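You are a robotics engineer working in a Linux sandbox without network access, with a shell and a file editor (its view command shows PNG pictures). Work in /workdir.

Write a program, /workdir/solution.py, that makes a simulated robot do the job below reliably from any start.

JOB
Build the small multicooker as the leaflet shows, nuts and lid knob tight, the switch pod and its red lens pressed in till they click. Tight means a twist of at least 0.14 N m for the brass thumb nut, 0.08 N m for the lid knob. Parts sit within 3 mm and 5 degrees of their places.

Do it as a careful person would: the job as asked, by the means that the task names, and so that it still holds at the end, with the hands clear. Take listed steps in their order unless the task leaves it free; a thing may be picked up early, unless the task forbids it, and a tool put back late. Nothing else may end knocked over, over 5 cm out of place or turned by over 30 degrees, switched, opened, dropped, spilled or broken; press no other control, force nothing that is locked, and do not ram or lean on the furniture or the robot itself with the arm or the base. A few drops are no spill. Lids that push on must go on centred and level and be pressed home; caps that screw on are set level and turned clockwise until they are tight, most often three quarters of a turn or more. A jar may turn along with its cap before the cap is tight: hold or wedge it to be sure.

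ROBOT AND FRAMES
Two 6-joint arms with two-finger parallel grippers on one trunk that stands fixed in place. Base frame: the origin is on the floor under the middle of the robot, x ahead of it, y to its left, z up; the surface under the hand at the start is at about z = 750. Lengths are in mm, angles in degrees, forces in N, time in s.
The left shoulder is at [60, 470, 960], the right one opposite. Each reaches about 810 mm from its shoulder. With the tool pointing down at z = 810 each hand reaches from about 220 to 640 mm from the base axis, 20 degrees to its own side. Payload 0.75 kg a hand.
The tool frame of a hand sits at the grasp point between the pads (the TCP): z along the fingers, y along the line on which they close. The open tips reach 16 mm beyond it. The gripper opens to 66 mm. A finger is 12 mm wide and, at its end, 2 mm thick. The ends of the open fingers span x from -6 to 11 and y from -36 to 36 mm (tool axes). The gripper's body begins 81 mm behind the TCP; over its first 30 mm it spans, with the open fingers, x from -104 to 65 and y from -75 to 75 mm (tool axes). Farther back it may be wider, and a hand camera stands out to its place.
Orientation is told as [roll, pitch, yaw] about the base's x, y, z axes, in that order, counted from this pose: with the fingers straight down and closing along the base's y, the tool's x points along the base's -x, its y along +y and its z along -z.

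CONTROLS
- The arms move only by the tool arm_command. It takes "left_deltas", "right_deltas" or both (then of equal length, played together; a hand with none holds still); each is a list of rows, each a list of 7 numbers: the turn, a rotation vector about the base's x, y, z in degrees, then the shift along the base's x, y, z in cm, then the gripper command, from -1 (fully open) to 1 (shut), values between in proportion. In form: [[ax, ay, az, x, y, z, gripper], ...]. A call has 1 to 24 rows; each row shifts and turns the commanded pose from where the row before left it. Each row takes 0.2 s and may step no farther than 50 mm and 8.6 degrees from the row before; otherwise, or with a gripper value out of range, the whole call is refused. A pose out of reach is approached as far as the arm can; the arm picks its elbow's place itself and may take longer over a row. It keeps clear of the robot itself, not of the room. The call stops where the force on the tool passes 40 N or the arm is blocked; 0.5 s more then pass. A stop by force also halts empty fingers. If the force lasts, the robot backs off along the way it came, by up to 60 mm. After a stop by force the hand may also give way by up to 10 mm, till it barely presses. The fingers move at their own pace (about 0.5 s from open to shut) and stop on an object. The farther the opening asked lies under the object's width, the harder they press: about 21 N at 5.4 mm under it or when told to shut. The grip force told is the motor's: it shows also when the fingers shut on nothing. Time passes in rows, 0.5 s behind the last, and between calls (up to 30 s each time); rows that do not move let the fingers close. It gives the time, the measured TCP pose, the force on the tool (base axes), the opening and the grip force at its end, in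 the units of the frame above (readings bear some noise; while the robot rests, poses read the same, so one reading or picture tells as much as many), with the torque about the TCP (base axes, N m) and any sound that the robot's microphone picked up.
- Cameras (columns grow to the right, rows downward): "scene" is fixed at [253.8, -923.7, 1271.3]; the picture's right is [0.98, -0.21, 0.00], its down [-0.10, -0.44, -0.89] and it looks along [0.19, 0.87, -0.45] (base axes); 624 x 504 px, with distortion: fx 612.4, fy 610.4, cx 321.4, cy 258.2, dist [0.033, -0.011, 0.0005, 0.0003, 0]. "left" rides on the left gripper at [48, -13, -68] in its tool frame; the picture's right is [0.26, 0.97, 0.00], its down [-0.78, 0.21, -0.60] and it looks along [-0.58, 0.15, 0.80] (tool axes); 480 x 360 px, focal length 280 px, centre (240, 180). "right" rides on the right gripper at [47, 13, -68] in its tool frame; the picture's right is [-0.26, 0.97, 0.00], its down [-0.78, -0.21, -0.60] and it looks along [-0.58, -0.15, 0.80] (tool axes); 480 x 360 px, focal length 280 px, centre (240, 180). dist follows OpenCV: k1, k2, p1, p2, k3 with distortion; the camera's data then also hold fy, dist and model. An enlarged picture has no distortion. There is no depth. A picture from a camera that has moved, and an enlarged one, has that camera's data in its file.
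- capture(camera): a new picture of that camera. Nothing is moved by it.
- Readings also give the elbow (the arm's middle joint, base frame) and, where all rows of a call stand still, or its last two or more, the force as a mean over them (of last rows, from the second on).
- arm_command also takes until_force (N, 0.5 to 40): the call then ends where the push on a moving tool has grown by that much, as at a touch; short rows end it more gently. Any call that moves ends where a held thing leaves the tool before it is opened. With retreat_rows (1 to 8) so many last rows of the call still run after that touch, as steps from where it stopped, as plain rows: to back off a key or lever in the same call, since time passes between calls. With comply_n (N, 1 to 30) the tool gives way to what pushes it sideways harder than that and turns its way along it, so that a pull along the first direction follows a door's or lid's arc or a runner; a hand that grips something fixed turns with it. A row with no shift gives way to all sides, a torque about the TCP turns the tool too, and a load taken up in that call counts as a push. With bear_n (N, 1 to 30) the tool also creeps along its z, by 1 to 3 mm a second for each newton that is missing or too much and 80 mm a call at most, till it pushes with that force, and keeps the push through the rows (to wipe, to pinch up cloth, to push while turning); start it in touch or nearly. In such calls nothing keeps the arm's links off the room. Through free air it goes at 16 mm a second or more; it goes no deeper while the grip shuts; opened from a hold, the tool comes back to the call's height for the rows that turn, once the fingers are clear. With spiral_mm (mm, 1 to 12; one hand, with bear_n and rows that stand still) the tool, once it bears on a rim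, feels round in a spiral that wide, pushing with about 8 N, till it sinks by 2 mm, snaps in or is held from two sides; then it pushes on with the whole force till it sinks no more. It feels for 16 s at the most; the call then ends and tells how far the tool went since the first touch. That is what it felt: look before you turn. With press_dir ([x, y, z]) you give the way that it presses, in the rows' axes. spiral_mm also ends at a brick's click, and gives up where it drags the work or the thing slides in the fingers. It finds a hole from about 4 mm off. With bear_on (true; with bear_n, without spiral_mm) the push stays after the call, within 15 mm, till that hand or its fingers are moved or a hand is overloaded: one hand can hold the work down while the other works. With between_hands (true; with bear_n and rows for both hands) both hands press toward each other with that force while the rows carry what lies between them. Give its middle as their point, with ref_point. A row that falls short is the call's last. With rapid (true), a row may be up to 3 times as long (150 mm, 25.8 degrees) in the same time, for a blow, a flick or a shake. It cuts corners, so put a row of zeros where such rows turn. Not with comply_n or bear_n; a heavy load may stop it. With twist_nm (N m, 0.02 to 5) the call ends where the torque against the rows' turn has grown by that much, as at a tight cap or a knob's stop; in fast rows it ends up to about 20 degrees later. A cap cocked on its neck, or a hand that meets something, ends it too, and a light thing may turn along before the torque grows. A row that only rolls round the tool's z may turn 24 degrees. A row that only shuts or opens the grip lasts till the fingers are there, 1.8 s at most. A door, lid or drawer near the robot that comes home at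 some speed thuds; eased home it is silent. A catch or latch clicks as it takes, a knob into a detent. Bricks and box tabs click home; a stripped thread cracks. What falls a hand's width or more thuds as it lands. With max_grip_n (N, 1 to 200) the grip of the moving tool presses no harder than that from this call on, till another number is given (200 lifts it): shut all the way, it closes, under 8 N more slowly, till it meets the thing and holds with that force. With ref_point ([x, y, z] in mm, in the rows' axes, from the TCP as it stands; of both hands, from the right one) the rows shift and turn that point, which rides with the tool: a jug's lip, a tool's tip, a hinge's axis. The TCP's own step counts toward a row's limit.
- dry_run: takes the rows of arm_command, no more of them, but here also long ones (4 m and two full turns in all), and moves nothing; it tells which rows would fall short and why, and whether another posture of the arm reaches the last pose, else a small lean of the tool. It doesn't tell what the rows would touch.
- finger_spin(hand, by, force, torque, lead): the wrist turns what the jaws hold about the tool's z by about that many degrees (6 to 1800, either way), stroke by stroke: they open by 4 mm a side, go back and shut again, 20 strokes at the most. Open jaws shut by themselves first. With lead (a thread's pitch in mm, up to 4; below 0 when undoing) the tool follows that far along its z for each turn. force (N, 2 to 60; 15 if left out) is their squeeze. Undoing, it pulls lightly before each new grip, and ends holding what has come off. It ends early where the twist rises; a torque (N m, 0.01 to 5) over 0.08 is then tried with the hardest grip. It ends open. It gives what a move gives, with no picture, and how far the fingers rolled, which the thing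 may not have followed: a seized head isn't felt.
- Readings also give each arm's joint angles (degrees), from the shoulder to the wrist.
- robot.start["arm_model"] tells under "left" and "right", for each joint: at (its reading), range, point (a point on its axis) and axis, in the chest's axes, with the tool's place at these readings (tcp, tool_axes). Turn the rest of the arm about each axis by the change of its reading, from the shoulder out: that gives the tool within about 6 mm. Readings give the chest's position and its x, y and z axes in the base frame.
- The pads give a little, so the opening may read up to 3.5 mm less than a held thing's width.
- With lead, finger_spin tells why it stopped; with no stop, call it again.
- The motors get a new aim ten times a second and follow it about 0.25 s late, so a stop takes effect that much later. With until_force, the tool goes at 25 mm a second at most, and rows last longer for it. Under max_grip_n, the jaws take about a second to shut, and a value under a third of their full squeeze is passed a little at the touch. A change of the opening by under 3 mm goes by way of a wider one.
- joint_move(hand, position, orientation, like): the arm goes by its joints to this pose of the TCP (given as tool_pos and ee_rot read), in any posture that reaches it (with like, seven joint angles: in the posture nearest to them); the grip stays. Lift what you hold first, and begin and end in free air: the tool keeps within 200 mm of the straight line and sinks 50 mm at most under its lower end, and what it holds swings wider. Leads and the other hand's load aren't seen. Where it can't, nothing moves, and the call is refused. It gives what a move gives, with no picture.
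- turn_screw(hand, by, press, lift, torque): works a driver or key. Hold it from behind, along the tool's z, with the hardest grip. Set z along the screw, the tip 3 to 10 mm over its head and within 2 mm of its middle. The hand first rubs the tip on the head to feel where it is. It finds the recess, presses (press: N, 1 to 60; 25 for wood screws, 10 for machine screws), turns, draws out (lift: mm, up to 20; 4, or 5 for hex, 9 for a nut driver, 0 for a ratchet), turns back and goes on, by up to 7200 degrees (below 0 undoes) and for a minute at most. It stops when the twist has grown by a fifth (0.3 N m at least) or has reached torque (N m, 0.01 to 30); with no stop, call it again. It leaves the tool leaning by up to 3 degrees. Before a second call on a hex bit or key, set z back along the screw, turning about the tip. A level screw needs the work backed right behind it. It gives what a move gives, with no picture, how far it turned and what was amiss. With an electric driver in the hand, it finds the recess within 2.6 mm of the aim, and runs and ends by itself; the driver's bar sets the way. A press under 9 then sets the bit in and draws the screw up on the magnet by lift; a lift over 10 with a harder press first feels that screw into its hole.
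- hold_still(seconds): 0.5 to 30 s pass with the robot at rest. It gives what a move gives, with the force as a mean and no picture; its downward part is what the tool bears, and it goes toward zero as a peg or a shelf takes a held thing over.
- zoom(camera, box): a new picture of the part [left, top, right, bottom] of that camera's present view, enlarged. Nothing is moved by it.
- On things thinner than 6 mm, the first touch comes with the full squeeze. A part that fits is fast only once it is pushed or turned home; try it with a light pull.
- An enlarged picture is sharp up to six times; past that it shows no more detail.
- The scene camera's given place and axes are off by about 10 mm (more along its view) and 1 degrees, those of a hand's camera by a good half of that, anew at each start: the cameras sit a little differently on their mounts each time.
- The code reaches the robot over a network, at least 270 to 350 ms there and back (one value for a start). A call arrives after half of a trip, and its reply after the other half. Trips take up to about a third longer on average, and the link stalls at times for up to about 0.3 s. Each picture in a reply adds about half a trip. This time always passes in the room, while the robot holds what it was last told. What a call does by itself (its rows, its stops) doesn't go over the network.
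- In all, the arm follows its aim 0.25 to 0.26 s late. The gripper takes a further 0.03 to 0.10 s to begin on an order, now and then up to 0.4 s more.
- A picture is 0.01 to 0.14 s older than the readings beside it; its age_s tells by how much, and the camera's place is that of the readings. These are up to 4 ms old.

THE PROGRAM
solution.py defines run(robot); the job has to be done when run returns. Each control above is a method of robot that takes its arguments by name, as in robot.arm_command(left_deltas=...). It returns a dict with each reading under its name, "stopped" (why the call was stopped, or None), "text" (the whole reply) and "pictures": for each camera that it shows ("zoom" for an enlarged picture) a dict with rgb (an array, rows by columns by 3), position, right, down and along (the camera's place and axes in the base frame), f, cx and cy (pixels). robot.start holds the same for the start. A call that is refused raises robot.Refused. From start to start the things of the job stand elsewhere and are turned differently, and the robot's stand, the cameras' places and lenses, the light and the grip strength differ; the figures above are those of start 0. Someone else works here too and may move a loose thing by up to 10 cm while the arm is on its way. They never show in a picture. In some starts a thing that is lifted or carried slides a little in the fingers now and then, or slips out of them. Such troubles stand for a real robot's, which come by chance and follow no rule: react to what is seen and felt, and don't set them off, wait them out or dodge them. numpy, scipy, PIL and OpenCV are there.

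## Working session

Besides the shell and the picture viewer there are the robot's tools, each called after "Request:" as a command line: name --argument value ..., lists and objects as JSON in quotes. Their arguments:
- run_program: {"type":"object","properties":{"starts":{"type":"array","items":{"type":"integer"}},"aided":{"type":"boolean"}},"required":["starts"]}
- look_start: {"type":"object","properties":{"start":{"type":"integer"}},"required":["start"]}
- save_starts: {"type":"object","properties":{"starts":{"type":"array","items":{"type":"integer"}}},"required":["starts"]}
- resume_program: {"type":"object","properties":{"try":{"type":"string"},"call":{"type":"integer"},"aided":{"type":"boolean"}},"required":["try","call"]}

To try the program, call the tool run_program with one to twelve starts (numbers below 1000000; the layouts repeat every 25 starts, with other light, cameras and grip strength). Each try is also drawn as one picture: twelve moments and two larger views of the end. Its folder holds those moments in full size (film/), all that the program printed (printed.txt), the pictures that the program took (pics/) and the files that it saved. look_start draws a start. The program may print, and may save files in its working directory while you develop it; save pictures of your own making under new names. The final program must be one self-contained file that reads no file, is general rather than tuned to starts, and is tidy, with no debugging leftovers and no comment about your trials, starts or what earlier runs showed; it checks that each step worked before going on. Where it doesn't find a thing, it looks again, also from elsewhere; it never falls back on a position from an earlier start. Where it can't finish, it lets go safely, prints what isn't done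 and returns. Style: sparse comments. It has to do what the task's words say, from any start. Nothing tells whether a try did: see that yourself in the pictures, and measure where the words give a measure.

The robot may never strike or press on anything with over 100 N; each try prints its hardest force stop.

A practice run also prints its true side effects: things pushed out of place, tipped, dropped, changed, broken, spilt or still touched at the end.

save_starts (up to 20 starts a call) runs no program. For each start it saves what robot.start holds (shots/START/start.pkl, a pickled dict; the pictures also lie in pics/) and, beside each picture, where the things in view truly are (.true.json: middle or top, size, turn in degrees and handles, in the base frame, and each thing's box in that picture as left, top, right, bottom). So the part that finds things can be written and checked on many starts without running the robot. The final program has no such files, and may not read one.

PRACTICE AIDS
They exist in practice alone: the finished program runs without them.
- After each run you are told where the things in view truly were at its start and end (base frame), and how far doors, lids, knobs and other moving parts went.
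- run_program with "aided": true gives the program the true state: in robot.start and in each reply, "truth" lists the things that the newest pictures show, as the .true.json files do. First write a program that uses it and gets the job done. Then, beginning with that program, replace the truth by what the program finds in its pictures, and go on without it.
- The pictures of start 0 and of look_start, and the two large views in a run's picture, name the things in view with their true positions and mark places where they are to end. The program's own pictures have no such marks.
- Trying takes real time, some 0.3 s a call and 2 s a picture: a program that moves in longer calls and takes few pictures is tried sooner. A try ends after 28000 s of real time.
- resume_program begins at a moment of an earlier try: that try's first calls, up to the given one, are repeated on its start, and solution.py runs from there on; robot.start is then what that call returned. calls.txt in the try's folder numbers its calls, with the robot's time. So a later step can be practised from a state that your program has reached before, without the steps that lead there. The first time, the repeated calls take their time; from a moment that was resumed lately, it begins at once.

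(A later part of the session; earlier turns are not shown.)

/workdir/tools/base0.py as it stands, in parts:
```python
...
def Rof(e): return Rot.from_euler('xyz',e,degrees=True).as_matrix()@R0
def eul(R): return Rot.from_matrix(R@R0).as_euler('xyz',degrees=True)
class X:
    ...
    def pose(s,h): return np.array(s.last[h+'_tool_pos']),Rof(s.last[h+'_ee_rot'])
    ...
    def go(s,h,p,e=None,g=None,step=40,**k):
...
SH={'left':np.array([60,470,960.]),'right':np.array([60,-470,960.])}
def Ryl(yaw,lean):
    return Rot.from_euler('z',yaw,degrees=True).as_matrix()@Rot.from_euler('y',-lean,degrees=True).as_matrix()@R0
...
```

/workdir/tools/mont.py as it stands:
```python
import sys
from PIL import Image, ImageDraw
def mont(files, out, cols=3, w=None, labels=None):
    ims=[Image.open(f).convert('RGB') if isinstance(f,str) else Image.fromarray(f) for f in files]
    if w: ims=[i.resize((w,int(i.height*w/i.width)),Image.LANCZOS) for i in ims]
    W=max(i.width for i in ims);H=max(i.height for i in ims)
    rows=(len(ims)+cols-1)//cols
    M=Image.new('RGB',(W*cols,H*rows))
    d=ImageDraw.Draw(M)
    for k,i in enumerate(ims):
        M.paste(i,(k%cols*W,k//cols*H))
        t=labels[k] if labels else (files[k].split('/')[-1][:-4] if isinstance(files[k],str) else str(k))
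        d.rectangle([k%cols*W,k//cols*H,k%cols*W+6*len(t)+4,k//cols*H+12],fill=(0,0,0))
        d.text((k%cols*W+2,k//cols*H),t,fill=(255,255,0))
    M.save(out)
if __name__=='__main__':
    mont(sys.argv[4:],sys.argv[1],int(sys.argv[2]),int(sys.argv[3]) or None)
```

Request:
run_program --starts '[2]'

```text
start 2: the program ran to its end; ended at 45 s after 33 calls; force stops 0; side effects: none; picture: runs/005_start2/film.png
truly, at the start (base frame, mm): ceramic spacer middle [358.0, 261.0, 769.0], turned -90.0 degrees; ceramic spacer middle [415.0, 278.0, 769.0], turned 120.0 degrees; ceramic spacer middle [304.0, 196.0, 769.0], turned 47.0 degrees; coil spring middle [475.0, 236.0, 770.0], turned 179.0 degrees; heating plate middle [298.0, 439.0, 769.0], turned -170.0 degrees; round thermostat middle [207.0, 250.0, 762.0], turned 100.0 degrees; cooker shell middle [517.0, 446.0, 806.0], turned -113.0 degrees; small black pot middle [536.0, -100.0, 800.0], turned 6.0 degrees; steel lid middle [305.0, -342.0, 782.0], turned 114.0 degrees; drip cup middle [619.0, -265.0, 768.0], turned 25.0 degrees; paddle holder middle [607.0, -322.0, 779.0], turned -116.0 degrees; rice paddle middle [543.0, 79.0, 829.0], turned -90.0 degrees; brass thumb nut middle [369.0, -98.0, 771.0], turned -170.0 degrees; switch pod middle [452.0, -244.0, 785.0], turned -112.0 degrees; pilot lens middle [398.0, -63.0, 772.0], turned 176.0 degrees; lid knob middle [498.0, -331.0, 774.0], turned 67.0 degrees
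truly, at the end (base frame, mm): ceramic spacer middle [358.0, 261.0, 769.0], turned -90.0 degrees; ceramic spacer middle [415.0, 278.0, 769.0], turned 120.0 degrees; ceramic spacer middle [304.0, 196.0, 769.0], turned 47.0 degrees; coil spring middle [475.0, 236.0, 770.0], turned 179.0 degrees; heating plate middle [298.0, 439.0, 769.0], turned -170.0 degrees; round thermostat middle [207.0, 250.0, 762.0], turned 100.0 degrees; cooker shell middle [517.0, 446.0, 806.0], turned -113.0 degrees; small black pot middle [536.0, -100.0, 800.0], turned 6.0 degrees; steel lid middle [305.0, -342.0, 782.0], turned 114.0 degrees; drip cup middle [619.0, -265.0, 768.0], turned 25.0 degrees; paddle holder middle [607.0, -322.0, 779.0], turned -116.0 degrees; rice paddle middle [543.0, 79.0, 829.0], turned -90.0 degrees; brass thumb nut middle [369.0, -98.0, 771.0], turned -170.0 degrees; switch pod middle [452.0, -244.0, 785.0], turned -112.0 degrees; pilot lens middle [398.0, -63.0, 772.0], turned 176.0 degrees; lid knob middle [498.0, -331.0, 774.0], turned 67.0 degrees
.4, -83.7, 818.5] [-0.2, 0.5, 40.4] [-3.2, -4.0, 0.6] None t 6.8 real 1.0 []
go right [ 370 -200  900] [ 0  0 40] -> [372.3, -193.4, 895.9] [0.1, 0.5, 39.7] [3.2, 3.0, -1.1] None t 9.0 real 1.4 []
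wrist dist 418
go right [ 422.9 -284.8  854.9] [ 0.  0. 70.] -> [421.8, -283.8, 863.8] [0.4, -1.5, 69.8] [-0.2, 0.1, 1.9] None t 10.8 real 1.3 []
go right [ 450 -244  900] [  0   0 -20] -> [448.0, -248.8, 895.3] [-1.2, 0.7, -19.5] [-4.1, -2.9, -0.3] None t 14.5 real 3.0 []
wrist dist 485
go right [ 448.  -194.   854.9] [  0.   0. -70.] -> [449.1, -194.6, 853.6] [-0.6, -1.4, -69.7] [-3.4, -3.1, 0.6] None t 16.7 real 1.9 []
wrist dist 434
go right [ 462.4 -296.8  831.8] [ -0.  -5. -30.] -> [462.1, -291.9, 827.5] [0.0, -3.6, -30.6] [4.9, 2.0, -1.2] None t 19.1 real 1.9 []
wrist dist 454
go right [ 527.2 -305.5  846.8] [  0. -15.   0.] -> [522.1, -307.1, 850.0] [0.9, -14.2, 0.0] [-3.0, -1.9, 0.9] None t 21.4 real 1.7 []
wrist dist 469
go right [ 538.4 -276.8  835.8] [  0. -15.  20.] -> [541.7, -280.4, 836.6] [0.4, -15.4, 19.7] [-3.9, -2.2, 1.4] None t 23.6 real 1.6 []
go right [ 450 -200  950] [ 0  0 40] -> [454.0, -196.3, 939.1] [0.6, 1.2, 40.1] [0.0, -0.5, -2.6] None t 26.1 real 1.8 []
wrist dist 550
go right [ 463.9 -132.9  920.5] [ 0.  0. 40.] -> [461.2, -133.5, 931.8] [-0.1, -0.9, 40.8] [-5.1, -4.9, -0.7] None t 27.3 real 1.1 []
go right [ 300 -330  900] [ 0  0 20] -> [302.8, -325.6, 904.8] [-0.4, -0.6, 20.2] [2.9, 2.3, -1.0] None t 30.1 real 2.2 []
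wrist dist 249
go right [ 255.  -346.   851.9] [ 0.  0. 20.] -> [257.1, -349.1, 854.0] [-0.2, -0.1, 19.6] [3.6, 1.3, -1.6] None t 31.3 real 1.7 []
go right [ 300 -330 1000] [0 0 0] -> [295.2, -329.7, 992.2] [-0.4, 0.4, 0.7] [-1.3, -0.6, -1.9] None t 34.0 real 1.7 []
go left [400 220 900] [  0   0 -50] -> [399.9, 224.2, 898.1] [-1.1, 0.4, -49.6] [-4.2, 1.6, -1.1] None t 36.2 real 2.0 []
go left [400 195 772] [  0   0 -90] -> [400.5, 194.2, 777.6] [-0.1, -1.1, -89.8] [-1.8, 1.4, 6.0] None t 38.9 real 3.5 []
go left [400 195 772] [  0   0 -90] -> [400.5, 193.9, 777.3] [-0.2, -0.3, -90.7] [-6.5, 6.1, 15.4] None t 39.9 real 4.3 []
go left [400 140 772] [  0   0 -90] -> [403.2, 190.0, 777.6] [0.1, 0.1, -90.5] [4.2, -2.7, 2.3] stopped in row 3 (left hand): the force on the tool changed by as much as was asked; the commanded pose now lies on the row's line, as far along as the tool got t 41.9 real 6.6 []
go left [400 200 900] [  0   0 -50] -> [396.6, 201.9, 890.4] [0.4, 1.5, -50.8] [-0.1, -0.5, -2.6] None t 44.5 real 4.8 []
```

```bash
cd /workdir; python3 tools/mont.py tmp/m2.png 4 0 $(ls runs/005_start2/pics/*.png | tail -n +4)
```

```text
(no output)
```

View /workdir/tmp/m2.png

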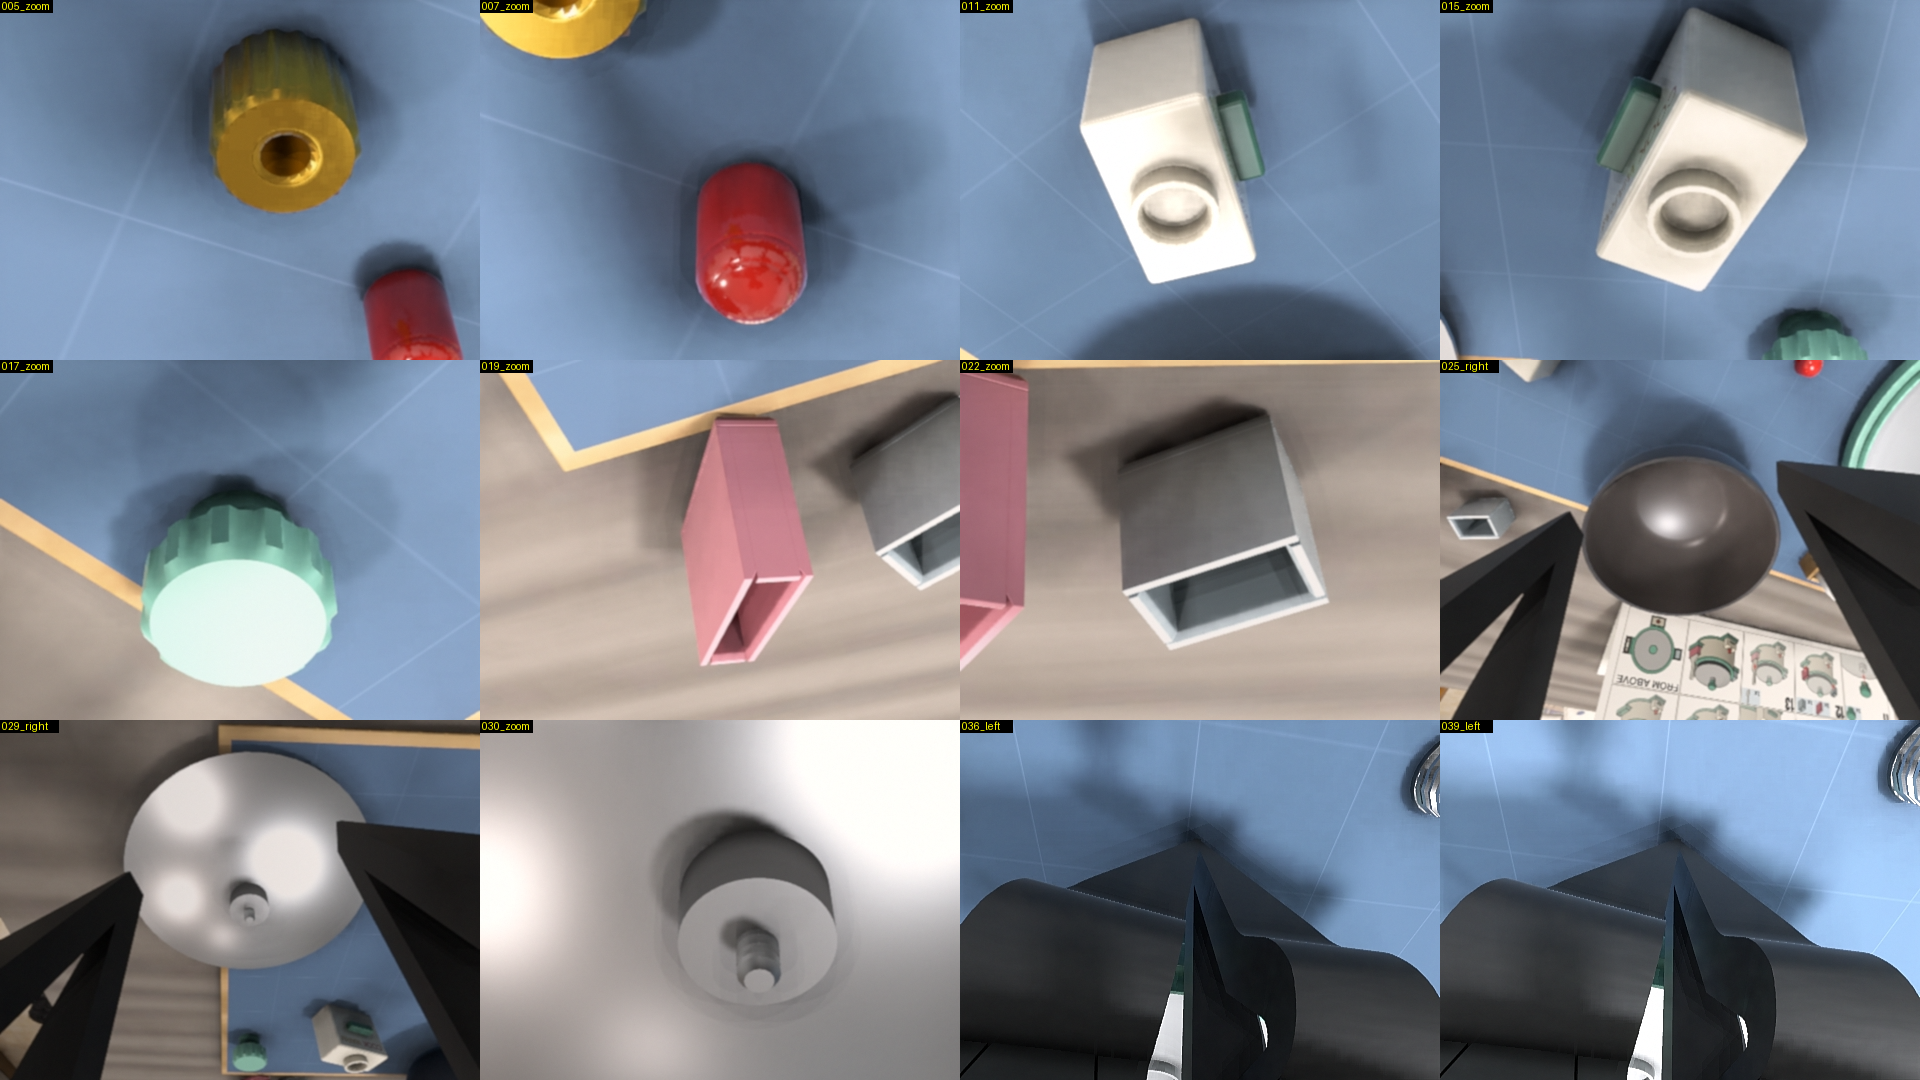

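```bash
cd /workdir; cat >> tools/base0.py <<'E'
import pickle
LOG=[]
def snap(x,h,zoom=None):
    r=x.r.capture(camera=h) if zoom is None else x.r.zoom(camera=h,box=zoom)
    p=list(r['pictures'].values())[0]
    LOG.append(dict(h=h,pic=p,rd={k:v for k,v in x.last.items() if k not in('pictures','text')}))
    return p
def dump(): pickle.dump(LOG,open('log.pkl','wb'))
E
cat tools/base0.py > solution.py; cat >> solution.py <<'E'
def run(robot):
    x=X(robot)
    rng=np.random.default_rng(1)
    for h,s in(('left',1),('right',-1)):
        o='right' if s>0 else 'left'
        x.go(o,[300,-s*450,1000],[0,0,0])
        n=0
        while n<22:
            p=np.array([rng.uniform(250,470),s*rng.uniform(-30,380),rng.uniform(920,1000)])
            az=np.degrees(np.arctan2(p[1]-s*470,p[0]-60))
            yaw=az+rng.uniform(-90,90); lean=rng.uniform(-35,10)
            R=Ryl(yaw,lean); w=p-R[:,2]*199.7
            if not 300<np.linalg.norm(w-SH[h])<590: continue
            x.go(h,p,eul(R)); 
            x.last=robot.hold_still(seconds=0.5)
            snap(x,h); n+=1
    dump()
    x.go('right',[300,-450,1000],[0,0,0])
    x.go('left',[400,220,950],[0,0,-50],g=1)
    x.go('left',[400,195,830],[0,0,-90],step=15)
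    x.go('left',[400,195,785],[0,0,-90],step=10)
    x.go('left',[400,195,785],[0,0,-90],step=15)
    robot.capture(camera='scene')
    x.go('left',[400,130,785],[0,0,-90],step=5,until_force=20)
    robot.capture(camera='scene')
    x.go('left',[400,200,900],[0,0,-50])
E
```

```text
(no output)
```

Request:
run_program --starts '[2]'

```text
start 2: the program ran to its end; ended at 220 s after 143 calls; force stops 0; side effects: none; picture: runs/006_start2/film.png
truly, at the start (base frame, mm): ceramic spacer middle [358.0, 261.0, 769.0], turned -90.0 degrees; ceramic spacer middle [415.0, 278.0, 769.0], turned 120.0 degrees; ceramic spacer middle [304.0, 196.0, 769.0], turned 47.0 degrees; coil spring middle [475.0, 236.0, 770.0], turned 179.0 degrees; heating plate middle [298.0, 439.0, 769.0], turned -170.0 degrees; round thermostat middle [207.0, 250.0, 762.0], turned 100.0 degrees; cooker shell middle [517.0, 446.0, 806.0], turned -113.0 degrees; small black pot middle [536.0, -100.0, 800.0], turned 6.0 degrees; steel lid middle [305.0, -342.0, 782.0], turned 114.0 degrees; drip cup middle [619.0, -265.0, 768.0], turned 25.0 degrees; paddle holder middle [607.0, -322.0, 779.0], turned -116.0 degrees; rice paddle middle [543.0, 79.0, 829.0], turned -90.0 degrees; brass thumb nut middle [369.0, -98.0, 771.0], turned -170.0 degrees; switch pod middle [452.0, -244.0, 785.0], turned -112.0 degrees; pilot lens middle [398.0, -63.0, 772.0], turned 176.0 degrees; lid knob middle [498.0, -331.0, 774.0], turned 67.0 degrees
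truly, at the end (base frame, mm): ceramic spacer middle [358.0, 261.0, 769.0], turned -90.0 degrees; ceramic spacer middle [415.0, 278.0, 769.0], turned 120.0 degrees; ceramic spacer middle [304.0, 196.0, 769.0], turned 47.0 degrees; coil spring middle [475.0, 236.0, 770.0], turned 179.0 degrees; heating plate middle [298.0, 439.0, 769.0], turned -170.0 degrees; round thermostat middle [207.0, 250.0, 762.0], turned 100.0 degrees; cooker shell middle [517.0, 446.0, 806.0], turned -113.0 degrees; small black pot middle [536.0, -100.0, 800.0], turned 6.0 degrees; steel lid middle [305.0, -342.0, 782.0], turned 114.0 degrees; paddle holder middle [607.0, -322.0, 779.0], turned -116.0 degrees; rice paddle middle [543.0, 79.0, 829.0], turned -90.0 degrees; brass thumb nut middle [369.0, -98.0, 771.0], turned -170.0 degrees; switch pod middle [452.0, -244.0, 785.0], turned -112.0 degrees; pilot lens middle [398.0, -63.0, 772.0], turned 176.0 degrees; lid knob middle [498.0, -331.0, 774.0], turned 67.0 degrees; cooker base middle [374.0, 74.0, 785.0], turned -94.0 degrees
2.5 []
go right [ 411.1 -216.7  943. ] [ 0. 24. 87.] -> [406.0, -213.6, 953.1] [0.4, 22.0, 87.3] [-2.5, -2.0, 1.3] None t 154.1 real 1.5 []
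go right [ 266.5 -364.8  963.2] [ 0. 11. 76.] -> [272.4, -364.4, 962.4] [-0.1, 11.5, 76.3] [1.8, 0.8, 1.0] None t 158.0 real 2.1 []
go right [ 284.9 -360.3  932.3] [ 0. 29. 28.] -> [278.6, -362.3, 933.9] [-0.6, 28.7, 28.6] [-3.2, -1.6, -0.5] None t 162.1 real 2.2 []
go right [407.8 -83.3 930.7] [  0.  27. -34.] -> [410.1, -85.6, 924.2] [-1.5, 26.4, -34.7] [-4.9, -4.0, -0.8] None t 166.6 real 2.6 []
go right [ 292.2 -190.2  956.1] [  0.  -8. 133.] -> [294.7, -188.8, 956.7] [2.8, -8.0, 132.3] [3.4, 3.0, 0.2] None t 173.7 real 4.2 []
go right [ 425.2 -245.4  987.6] [  0.  34. 111.] -> [420.0, -242.2, 989.0] [0.8, 33.8, 113.0] [-3.8, -3.2, -1.4] None t 177.6 real 1.9 []
go right [ 276.  -117.7  927.5] [ 0. 23. 76.] -> [278.9, -123.5, 927.1] [-1.1, 24.7, 75.5] [-1.9, -4.9, -0.4] None t 181.5 real 2.1 []
go right [308.2 -88.2 927.8] [  0.   6. 100.] -> [307.6, -85.5, 918.5] [0.8, 6.0, 99.8] [3.3, 4.8, -1.4] None t 184.9 real 1.5 []
go right [ 351.9 -332.7  945.3] [  0.  -2. -61.] -> [353.3, -331.1, 953.3] [-2.6, -3.7, -60.2] [4.4, 1.8, 0.0] None t 191.9 real 3.9 []
go right [ 279.1 -128.6  947.1] [  0.  16. 125.] -> [321.8, -258.6, 953.4] [8.0, 0.4, -128.2] [-1.7, -2.5, -0.9] None t 196.6 real 2.5 []
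go right [ 268.  -350.   969.8] [  0.  30. -39.] -> [266.7, -346.1, 971.8] [-0.6, 31.3, -39.9] [-3.5, 0.0, -1.0] None t 201.7 real 2.6 []
go right [ 300 -450 1000] [0 0 0] -> [304.0, -447.9, 999.5] [0.7, 0.9, 0.5] [3.4, 1.9, 1.3] None t 205.8 real 2.1 []
go left [400 220 950] [  0   0 -50] -> [399.4, 225.8, 946.2] [-0.5, 0.6, -49.3] [-4.5, 3.6, -0.9] None t 208.1 real 2.2 []
go left [400 195 830] [  0   0 -90] -> [402.6, 194.2, 836.0] [0.4, -1.1, -90.0] [0.8, -0.4, 1.7] None t 210.7 real 2.4 []
go left [400 195 785] [  0   0 -90] -> [399.5, 193.4, 784.4] [-0.3, 0.0, -90.5] [0.7, -0.8, 2.1] None t 212.7 real 1.5 []
go left [400 195 785] [  0   0 -90] -> [400.1, 193.7, 783.9] [-0.1, 0.0, -90.2] [2.2, -0.4, 1.7] None t 213.8 real 1.0 []
go left [400 130 785] [  0   0 -90] -> [400.0, 163.9, 778.0] [-1.2, 1.5, -89.1] [2.7, -3.9, -1.9] stopped in row 12 (left hand): the force on the tool changed by as much as was asked; the commanded pose now lies on the row's line, as far along as the tool got t 217.5 real 5.0 []
go left [400 200 900] [  0   0 -50] -> [400.8, 196.5, 896.8] [0.7, 0.8, -50.9] [3.1, -2.6, -0.9] None t 219.9 real 1.9 []
```

```bash
cd /workdir; ls runs/006_start2; cat tools/base0.py > solution.py; cat >> solution.py <<'E'
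def run(robot):
    x=X(robot)
    x.go('right',[300,-450,1000],[0,0,0])
    x.go('left',[272,79,860],[0,0,-90],g=-0.2)
    x.go('left',[272,79,860],[0,0,-90])
    robot.capture(camera='left')
    x.go('left',[272,79,792],[0,0,-90],step=10)
    robot.capture(camera='left')
    x.go('left',x.pose('left')[0],g=1); x.go('left',x.pose('left')[0]);print(x.last['left_opening'])
    x.go('left',[272,79,810],[0,0,-90],step=5)
    print(robot.hold_still(seconds=1)['text'][:300])
    robot.capture(camera='scene')
    x.go('left',[345,215,796],[0,0,-130],step=8)
    x.go('left',[345,215,792],[0,0,-130],step=8)
    x.go('left',x.pose('left')[0],g=-0.2); x.go('left',x.pose('left')[0])
    x.go('left',[345,215,900],[0,0,-90],step=20)
    robot.capture(camera='scene')
E
```

```text
calls.txt
film
film.png
log.pkl
pics
printed.txt
solution.py
```

Request:
run_program --starts '[2]'

```text
start 2: the program ran to its end; ended at 28 s after 17 calls; force stops 0; side effects: none; picture: runs/007_start2/film.png
truly, at the start (base frame, mm): ceramic spacer middle [358.0, 261.0, 769.0], turned -90.0 degrees; ceramic spacer middle [415.0, 278.0, 769.0], turned 120.0 degrees; ceramic spacer middle [304.0, 196.0, 769.0], turned 47.0 degrees; coil spring middle [475.0, 236.0, 770.0], turned 179.0 degrees; heating plate middle [298.0, 439.0, 769.0], turned -170.0 degrees; round thermostat middle [207.0, 250.0, 762.0], turned 100.0 degrees; cooker shell middle [517.0, 446.0, 806.0], turned -113.0 degrees; small black pot middle [536.0, -100.0, 800.0], turned 6.0 degrees; steel lid middle [305.0, -342.0, 782.0], turned 114.0 degrees; drip cup middle [619.0, -265.0, 768.0], turned 25.0 degrees; paddle holder middle [607.0, -322.0, 779.0], turned -116.0 degrees; rice paddle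 middle [543.0, 79.0, 829.0], turned -90.0 degrees; brass thumb nut middle [369.0, -98.0, 771.0], turned -170.0 degrees; switch pod middle [452.0, -244.0, 785.0], turned -112.0 degrees; pilot lens middle [398.0, -63.0, 772.0], turned 176.0 degrees; lid knob middle [498.0, -331.0, 774.0], turned 67.0 degrees
truly, at the end (base frame, mm): ceramic spacer middle [358.0, 261.0, 769.0], turned -90.0 degrees; ceramic spacer middle [415.0, 278.0, 769.0], turned 120.0 degrees; ceramic spacer middle [304.0, 196.0, 769.0], turned 47.0 degrees; coil spring middle [475.0, 236.0, 770.0], turned 179.0 degrees; heating plate middle [298.0, 439.0, 769.0], turned -170.0 degrees; round thermostat middle [207.0, 250.0, 762.0], turned 100.0 degrees; cooker shell middle [517.0, 446.0, 806.0], turned -113.0 degrees; small black pot middle [536.0, -100.0, 800.0], turned 6.0 degrees; steel lid middle [305.0, -342.0, 782.0], turned 114.0 degrees; paddle holder middle [607.0, -322.0, 779.0], turned -116.0 degrees; rice paddle middle [543.0, 79.0, 829.0], turned -90.0 degrees; brass thumb nut middle [369.0, -98.0, 771.0], turned -170.0 degrees; brass thumb nut middle [205.0, 81.0, 759.0], turned -119.0 degrees; switch pod middle [452.0, -244.0, 785.0], turned -112.0 degrees; pilot lens middle [398.0, -63.0, 772.0], turned 176.0 degrees; lid knob middle [498.0, -331.0, 774.0], turned 67.0 degrees
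go right [ 300 -450 1000] [0 0 0] -> [300.1, -447.3, 1004.1] [0.9, 0.1, 0.2] [3.0, 1.3, 0.4] None t 2.8 real 2.8 []
go left [272  79 860] [  0   0 -90] -> [274.5, 80.6, 864.5] [-1.1, -0.4, -89.4] [0.7, -0.4, 2.0] None t 6.0 real 3.1 []
go left [272  79 860] [  0   0 -90] -> [270.9, 78.4, 860.2] [-0.3, -0.1, -90.5] [0.2, -0.9, 0.9] None t 7.0 real 1.8 []
go left [272  79 792] [  0   0 -90] -> [272.4, 78.9, 792.7] [0.1, 0.1, -89.9] [0.8, -1.0, 1.9] None t 9.8 real 2.3 []
go left [272.4  78.9 792.7] None -> [269.4, 79.0, 791.5] [-0.2, 0.3, -89.6] [-1.1, 1.3, 4.6] None t 11.5 real 2.8 []
go left [269.4  79.  791.5] None -> [269.4, 79.2, 791.4] [-0.2, 0.3, -89.6] [-0.7, 0.2, 3.0] None t 12.6 real 4.5 []
3.7
go left [272  79 810] [  0   0 -90] -> [271.9, 87.1, 794.9] [-0.5, 1.9, -89.5] [2.1, -0.7, -6.0] None t 14.2 real 5.7 []
time_s: 16.1
left_tool_pos: [272.0, 87.2, 795.4]
left_ee_rot: [-0.5, 2.0, -89.5]
left_contact_force: [1.5, 0.4, -4.4]
left_mean force: [1.14, -0.06, -4.51]
left_wrist_torque: [-0.1, -0.02, 0.19]
left_opening: 2.6
left_grasp_force: 27.8
left_joint angles: [61.2, 32.2, 0.0, 96.4, -0.6, 53.5, -28.0]
le
go left [345 215 796] [   0    0 -130] -> [340.9, 204.7, 804.8] [-0.6, -2.4, -131.6] [3.5, -5.4, -4.6] None t 21.2 real 17.4 []
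go left [345 215 792] [   0    0 -130] -> [345.0, 210.2, 798.7] [0.9, -0.5, -131.2] [0.8, -3.3, -1.3] None t 22.7 real 5.1 []
go left [345.  210.2 798.7] None -> [348.6, 214.9, 798.2] [0.9, -0.3, -129.7] [0.6, -1.0, 0.2] None t 24.3 real 5.0 []
go left [348.6 214.9 798.2] None -> [348.5, 215.0, 798.1] [0.8, -0.3, -129.7] [1.4, -0.9, 1.0] None t 25.4 real 1.0 []
go left [345 215 900] [  0   0 -90] -> [343.4, 220.9, 891.1] [-0.8, 1.6, -89.8] [-0.2, 1.2, -2.7] None t 27.4 real 2.1 []
```

```bash
cd /workdir; python3 tools/mont.py tmp/m2.png 4 480 $(ls runs/007_start2/pics/*.png | tail -n +4)
```

```text
(no output)
```

View /workdir/tmp/m2.png

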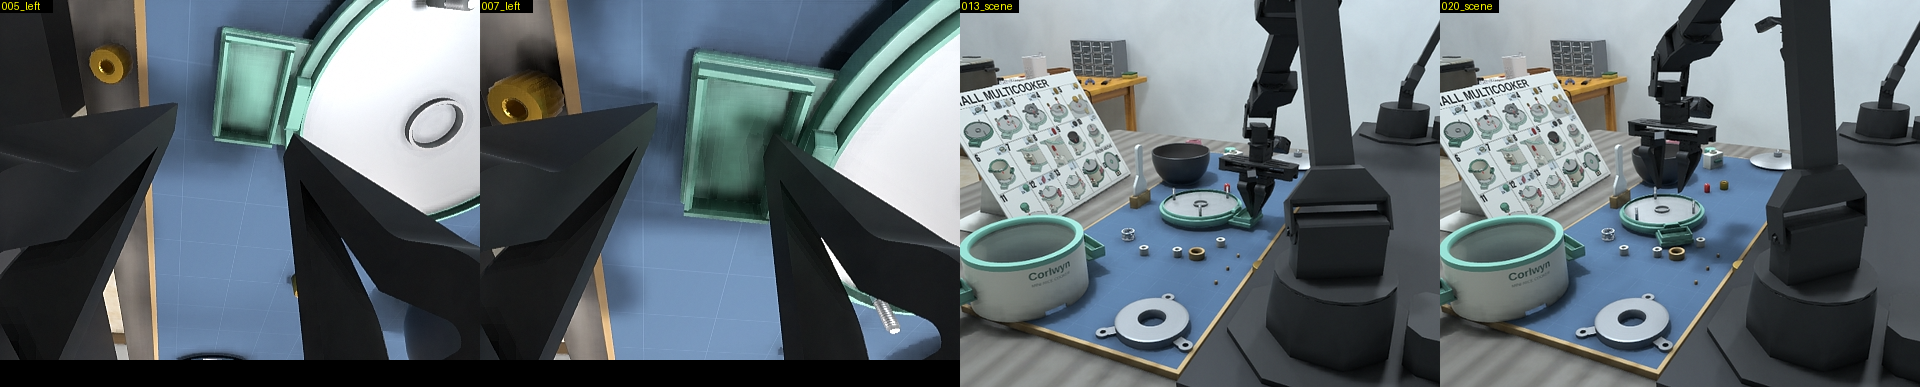

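```bash
cd /workdir
cat > tools/kin.py <<'E'
import numpy as np
from scipy.spatial.transform import Rotation as Rot
def Rz(a): c,s=np.cos(np.radians(a)),np.sin(np.radians(a)); return np.array([[c,-s,0],[s,c,0],[0,0,1.]])
def Ry(a): c,s=np.cos(np.radians(a)),np.sin(np.radians(a)); return np.array([[c,0,s],[0,1,0],[-s,0,c]])
def fk(h,q):
    s=-1 if h=='left' else 1
    A=Rz(s*q[0]); F=A@Ry(q[1]+q[3])
    W=np.array([60,-470*s,960])+305.94*(A@Ry(q[1]+11.31))[:,2]+300*F[:,2]
    R=F@Rz(s*q[4])@Ry(q[5])@Rz(s*q[6])
    return W+199.7*R[:,2],R
E
cat > tmp/a.py <<'E'
import sys; sys.path.insert(0,'tools')
import pickle,cv2,numpy as np
from kin import *
from base0 import Rof
from mont import mont
L=pickle.load(open('runs/006_start2/log.pkl','rb'))
for e in L[::6]:
    h=e['h']; rd=e['rd']; p,R=fk(h,rd[h+'_joint angles']); Rr=Rof(rd[h+'_ee_rot']); pic=e['pic']
    C=np.array([pic['right'],pic['down'],pic['along']]).T
    print(h,np.round(p-rd[h+'_tool_pos'],1),np.round(Rot.from_matrix(R@Rr.T).as_rotvec(degrees=True),2),np.round(Rr.T@(pic['position']-rd[h+'_tool_pos']),1),np.round((Rr.T@C).T,3).tolist())
ims=[]
for e in L[::11]:
    rgb=e['pic']['rgb']; g=np.log(rgb.astype(np.float32).sum(2)+20)
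    g1=cv2.GaussianBlur(g,(0,0),1.0); r=g1-cv2.medianBlur(g1,5)
    r=g1-cv2.GaussianBlur(g,(0,0),2.2)
    ims+= [rgb,np.dstack([np.clip(128+r*6000,0,255).astype(np.uint8)]*3)]
mont(ims,'tmp/m.png',4)
E
python3 tmp/a.py
```

```text
left [ 0.2 -0.1  0.1] [ 0.01  0.05 -0.06] [ 47.7 -13.  -68.3] [[0.256, 0.967, 0.0], [-0.775, 0.206, -0.597], [-0.577, 0.153, 0.802]]
left [0.1 0.  0.1] [ 0.04  0.06 -0.02] [ 47.4 -12.4 -68.4] [[0.256, 0.967, -0.001], [-0.776, 0.205, -0.597], [-0.577, 0.153, 0.802]]
left [ 0.2  0.  -0.2] [0.11 0.07 0.  ] [ 47.2 -12.7 -68.5] [[0.256, 0.967, -0.0], [-0.775, 0.206, -0.597], [-0.577, 0.153, 0.802]]
left [-0.  -0.6 -0.2] [-0.    0.09 -0.07] [ 47.9 -12.8 -68.3] [[0.256, 0.967, 0.0], [-0.775, 0.206, -0.597], [-0.577, 0.153, 0.802]]
right [-0.2  0.5  0.3] [0.06 0.01 0.14] [ 47.4  11.7 -67.3] [[-0.256, 0.967, 0.0], [-0.775, -0.205, -0.597], [-0.578, -0.153, 0.802]]
right [ 0.2  0.2 -0.4] [-0.02  0.06  0.14] [ 47.9  12.6 -66.6] [[-0.256, 0.967, 0.001], [-0.776, -0.205, -0.597], [-0.577, -0.154, 0.802]]
right [ 0.4  0.1 -0.3] [0.05 0.01 0.02] [ 47.1  11.9 -66.8] [[-0.255, 0.967, -0.001], [-0.775, -0.205, -0.598], [-0.578, -0.152, 0.802]]
right [0.2 0.6 0.3] [ 0.08 -0.05  0.07] [ 46.7  13.1 -67.3] [[-0.256, 0.967, -0.001], [-0.776, -0.206, -0.596], [-0.576, -0.152, 0.803]]
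```

View /workdir/tmp/m.png

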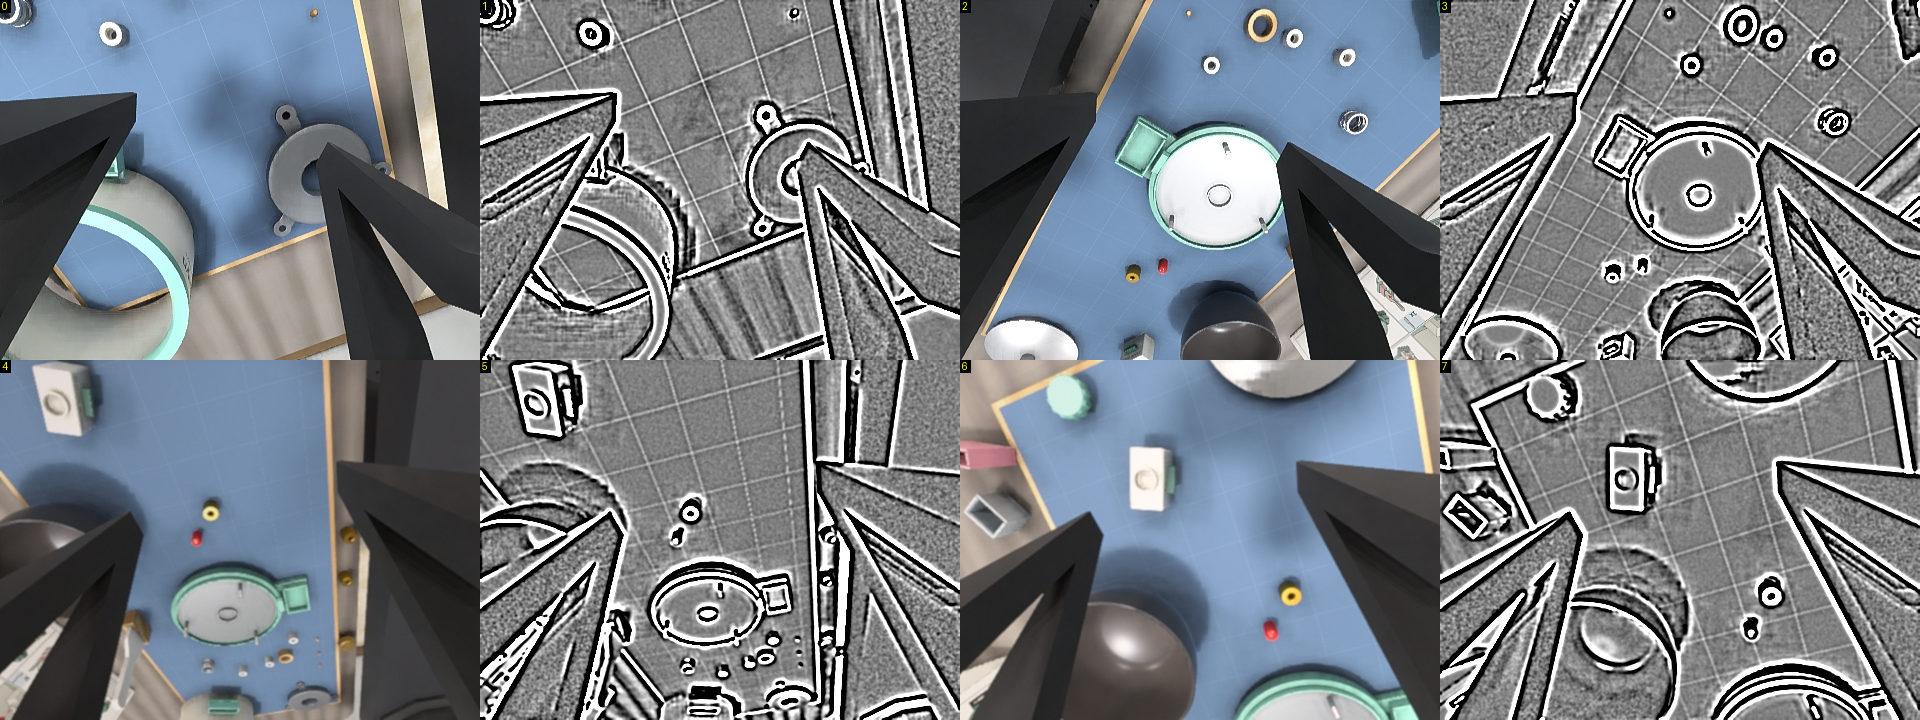

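```bash
cd /workdir; cat > tmp/matloc.py <<'E'
import sys; sys.path.insert(0,'/workdir/tools')
import pickle,cv2,numpy as np
from scipy.optimize import least_squares
from kin import *
def blue(rgb):
    f=cv2.GaussianBlur(rgb.astype(np.float32),(0,0),1.0)+4
    r,g,b=f[...,0],f[...,1],f[...,2]
    return (np.log(b/r)>0.22)&(np.log(b/g)>0.08)&(np.log(g/r)>0.06)&(b>45)
def ridges(rgb):
    g=np.log(rgb.astype(np.float32).sum(2)+20)
    m=cv2.erode(blue(rgb).astype(np.uint8),np.ones((9,9),np.uint8),borderValue=0)>0
    g=cv2.GaussianBlur(g,(0,0),1.4)
    gy,gx=np.gradient(g); gxy,gxx=np.gradient(gx); gyy=np.gradient(gy,axis=0)
    a=cv2.GaussianBlur((gxx-gyy)/2,(0,0),1.2); b=cv2.GaussianBlur(gxy,(0,0),1.2)
    th=0.5*np.arctan2(-b,-a); nx,ny=np.cos(th),np.sin(th)
    k=-(gxx*nx*nx+2*gxy*nx*ny+gyy*ny*ny)
    if m.sum()<500: return np.zeros((0,2)),np.zeros((0,2)),np.zeros(0)
    thr=max(np.percentile(np.abs(k[m]),60)*2.5,4e-4)
    Y,X=np.nonzero(m&(k>thr)&(np.hypot(a,b)>0.3*k))
    n=np.c_[nx[Y,X],ny[Y,X]]; P=np.c_[X,Y].astype(np.float32)
    f=lambda Q: cv2.remap(k,Q[:,0:1].astype(np.float32),Q[:,1:2].astype(np.float32),cv2.INTER_LINEAR)[:,0]
    k0=k[Y,X];k1=f(P-n);k2=f(P+n)
    ok=(k0>k1)&(k0>=k2)
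    t=0.5*(k1-k2)/(k1-2*k0+k2-1e-12)
    return (P+n*t[:,None])[ok]+0.5,n[ok],k0[ok]
def camof(pic): return np.array(pic['position'],float),np.array([pic['right'],pic['down'],pic['along']],float).T
def rays(pic,P): return np.c_[(P[:,0]-pic['cx'])/pic['f'],(P[:,1]-pic['cy'])/pic['f'],np.ones(len(P))]
def onplane(c,C,d,z=762):
    w=d@C.T; t=(z-c[2])/w[:,2]; return c[:2]+w[:,:2]*t[:,None],t
def locate(pic,S,prior=None):
    c,C=prior or camof(pic); C=Rot.from_matrix(C).as_matrix()
    P,n,k=ridges(pic['rgb']); d=rays(pic,P); d2=rays(pic,P+np.c_[-n[:,1],n[:,0]])
    X,t=onplane(c,C,d); X2,_=onplane(c,C,d2); u=X2-X; ang=np.degrees(np.arctan2(u[:,1],u[:,0]))%180
    ax=np.where(np.abs(ang-90)<45,0,1); ok=(np.abs((ang+45)%90-45)<15)&(t>0)&(t<420)
    d,ax,t=d[ok],ax[ok],t[ok]; I=np.arange(len(d))
    def coh(v):
        X,_=onplane(c+[0,0,v[3]],Rot.from_rotvec(v[:3],degrees=True).as_matrix()@C,d); z=np.exp(2j*np.pi*X[I,ax]/S[ax])
        return z[ax==0].sum(),z[ax==1].sum()
    from scipy.optimize import minimize
    best=min((minimize(lambda v:-sum(map(abs,coh(v)))/len(d),np.array(v0,float),method='BFGS') for v0 in([0,0,0,0],[3,3,0,0],[-3,3,0,0],[3,-3,0,0],[-3,-3,0,0])),key=lambda r:r.fun)
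    v=best.x; ph=np.angle(coh(v))/2/np.pi*S
    def res(w):
        X,tt=onplane(c+w[3:],Rot.from_rotvec(w[:3],degrees=True).as_matrix()@C,d)
        return ((X[I,ax]+S[ax]/2)%S[ax]-S[ax]/2)*pic['f']/tt
    w=np.r_[v[:3],-ph,v[3]]
    for fs in(2,0.7,0.3): w=least_squares(res,w,loss='cauchy',f_scale=fs).x
    r=res(w); inl=np.abs(r)<1
    return w,inl.sum(),len(r),r[inl].std()
if __name__=='__main__':
    L=pickle.load(open('runs/006_start2/log.pkl','rb'))
    for e in L[::3]:
        pic=e['pic']; c,C=camof(pic); P,n,k=ridges(pic['rgb']); X,t=onplane(c,C,rays(pic,P)); X=X[(t<350)]
        ss=np.arange(30,60,0.25); o=[]
        for a in(0,1):
            sc=max((np.abs(np.exp(2j*np.pi*(X@np.array([np.cos(th),np.sin(th)]))[:,None]/ss).mean(0)) for th in np.radians(np.arange(-6,6,0.5)+90*a)),key=lambda v:v.max()); o+=[ss[sc.argmax()],round(sc.max(),2)]
        print(e['h'],len(X),o)
E
python3 tmp/matloc.py
```

```text
left 1501 [np.float64(49.75), np.float64(0.19), np.float64(51.0), np.float64(0.23)]
left 1065 [np.float64(47.0), np.float64(0.24), np.float64(45.25), np.float64(0.27)]
left 1236 [np.float64(47.75), np.float64(0.14), np.float64(47.0), np.float64(0.13)]
left 1162 [np.float64(46.75), np.float64(0.25), np.float64(47.75), np.float64(0.18)]
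left 872 [np.float64(49.75), np.float64(0.2), np.float64(55.5), np.float64(0.24)]
left 1385 [np.float64(51.0), np.float64(0.25), np.float64(45.25), np.float64(0.25)]
left 2025 [np.float64(47.75), np.float64(0.16), np.float64(51.5), np.float64(0.18)]
left 1690 [np.float64(47.75), np.float64(0.24), np.float64(51.25), np.float64(0.23)]
right 2125 [np.float64(53.0), np.float64(0.27), np.float64(50.25), np.float64(0.24)]
right 1147 [np.float64(50.75), np.float64(0.31), np.float64(51.0), np.float64(0.29)]
right 2298 [np.float64(49.75), np.float64(0.19), np.float64(50.0), np.float64(0.24)]
right 2832 [np.float64(49.25), np.float64(0.17), np.float64(50.5), np.float64(0.31)]
right 2744 [np.float64(47.75), np.float64(0.2), np.float64(50.25), np.float64(0.27)]
right 2722 [np.float64(49.5), np.float64(0.26), np.float64(50.25), np.float64(0.33)]
right 706 [np.float64(50.0), np.float64(0.24), np.float64(54.75), np.float64(0.38)]
```

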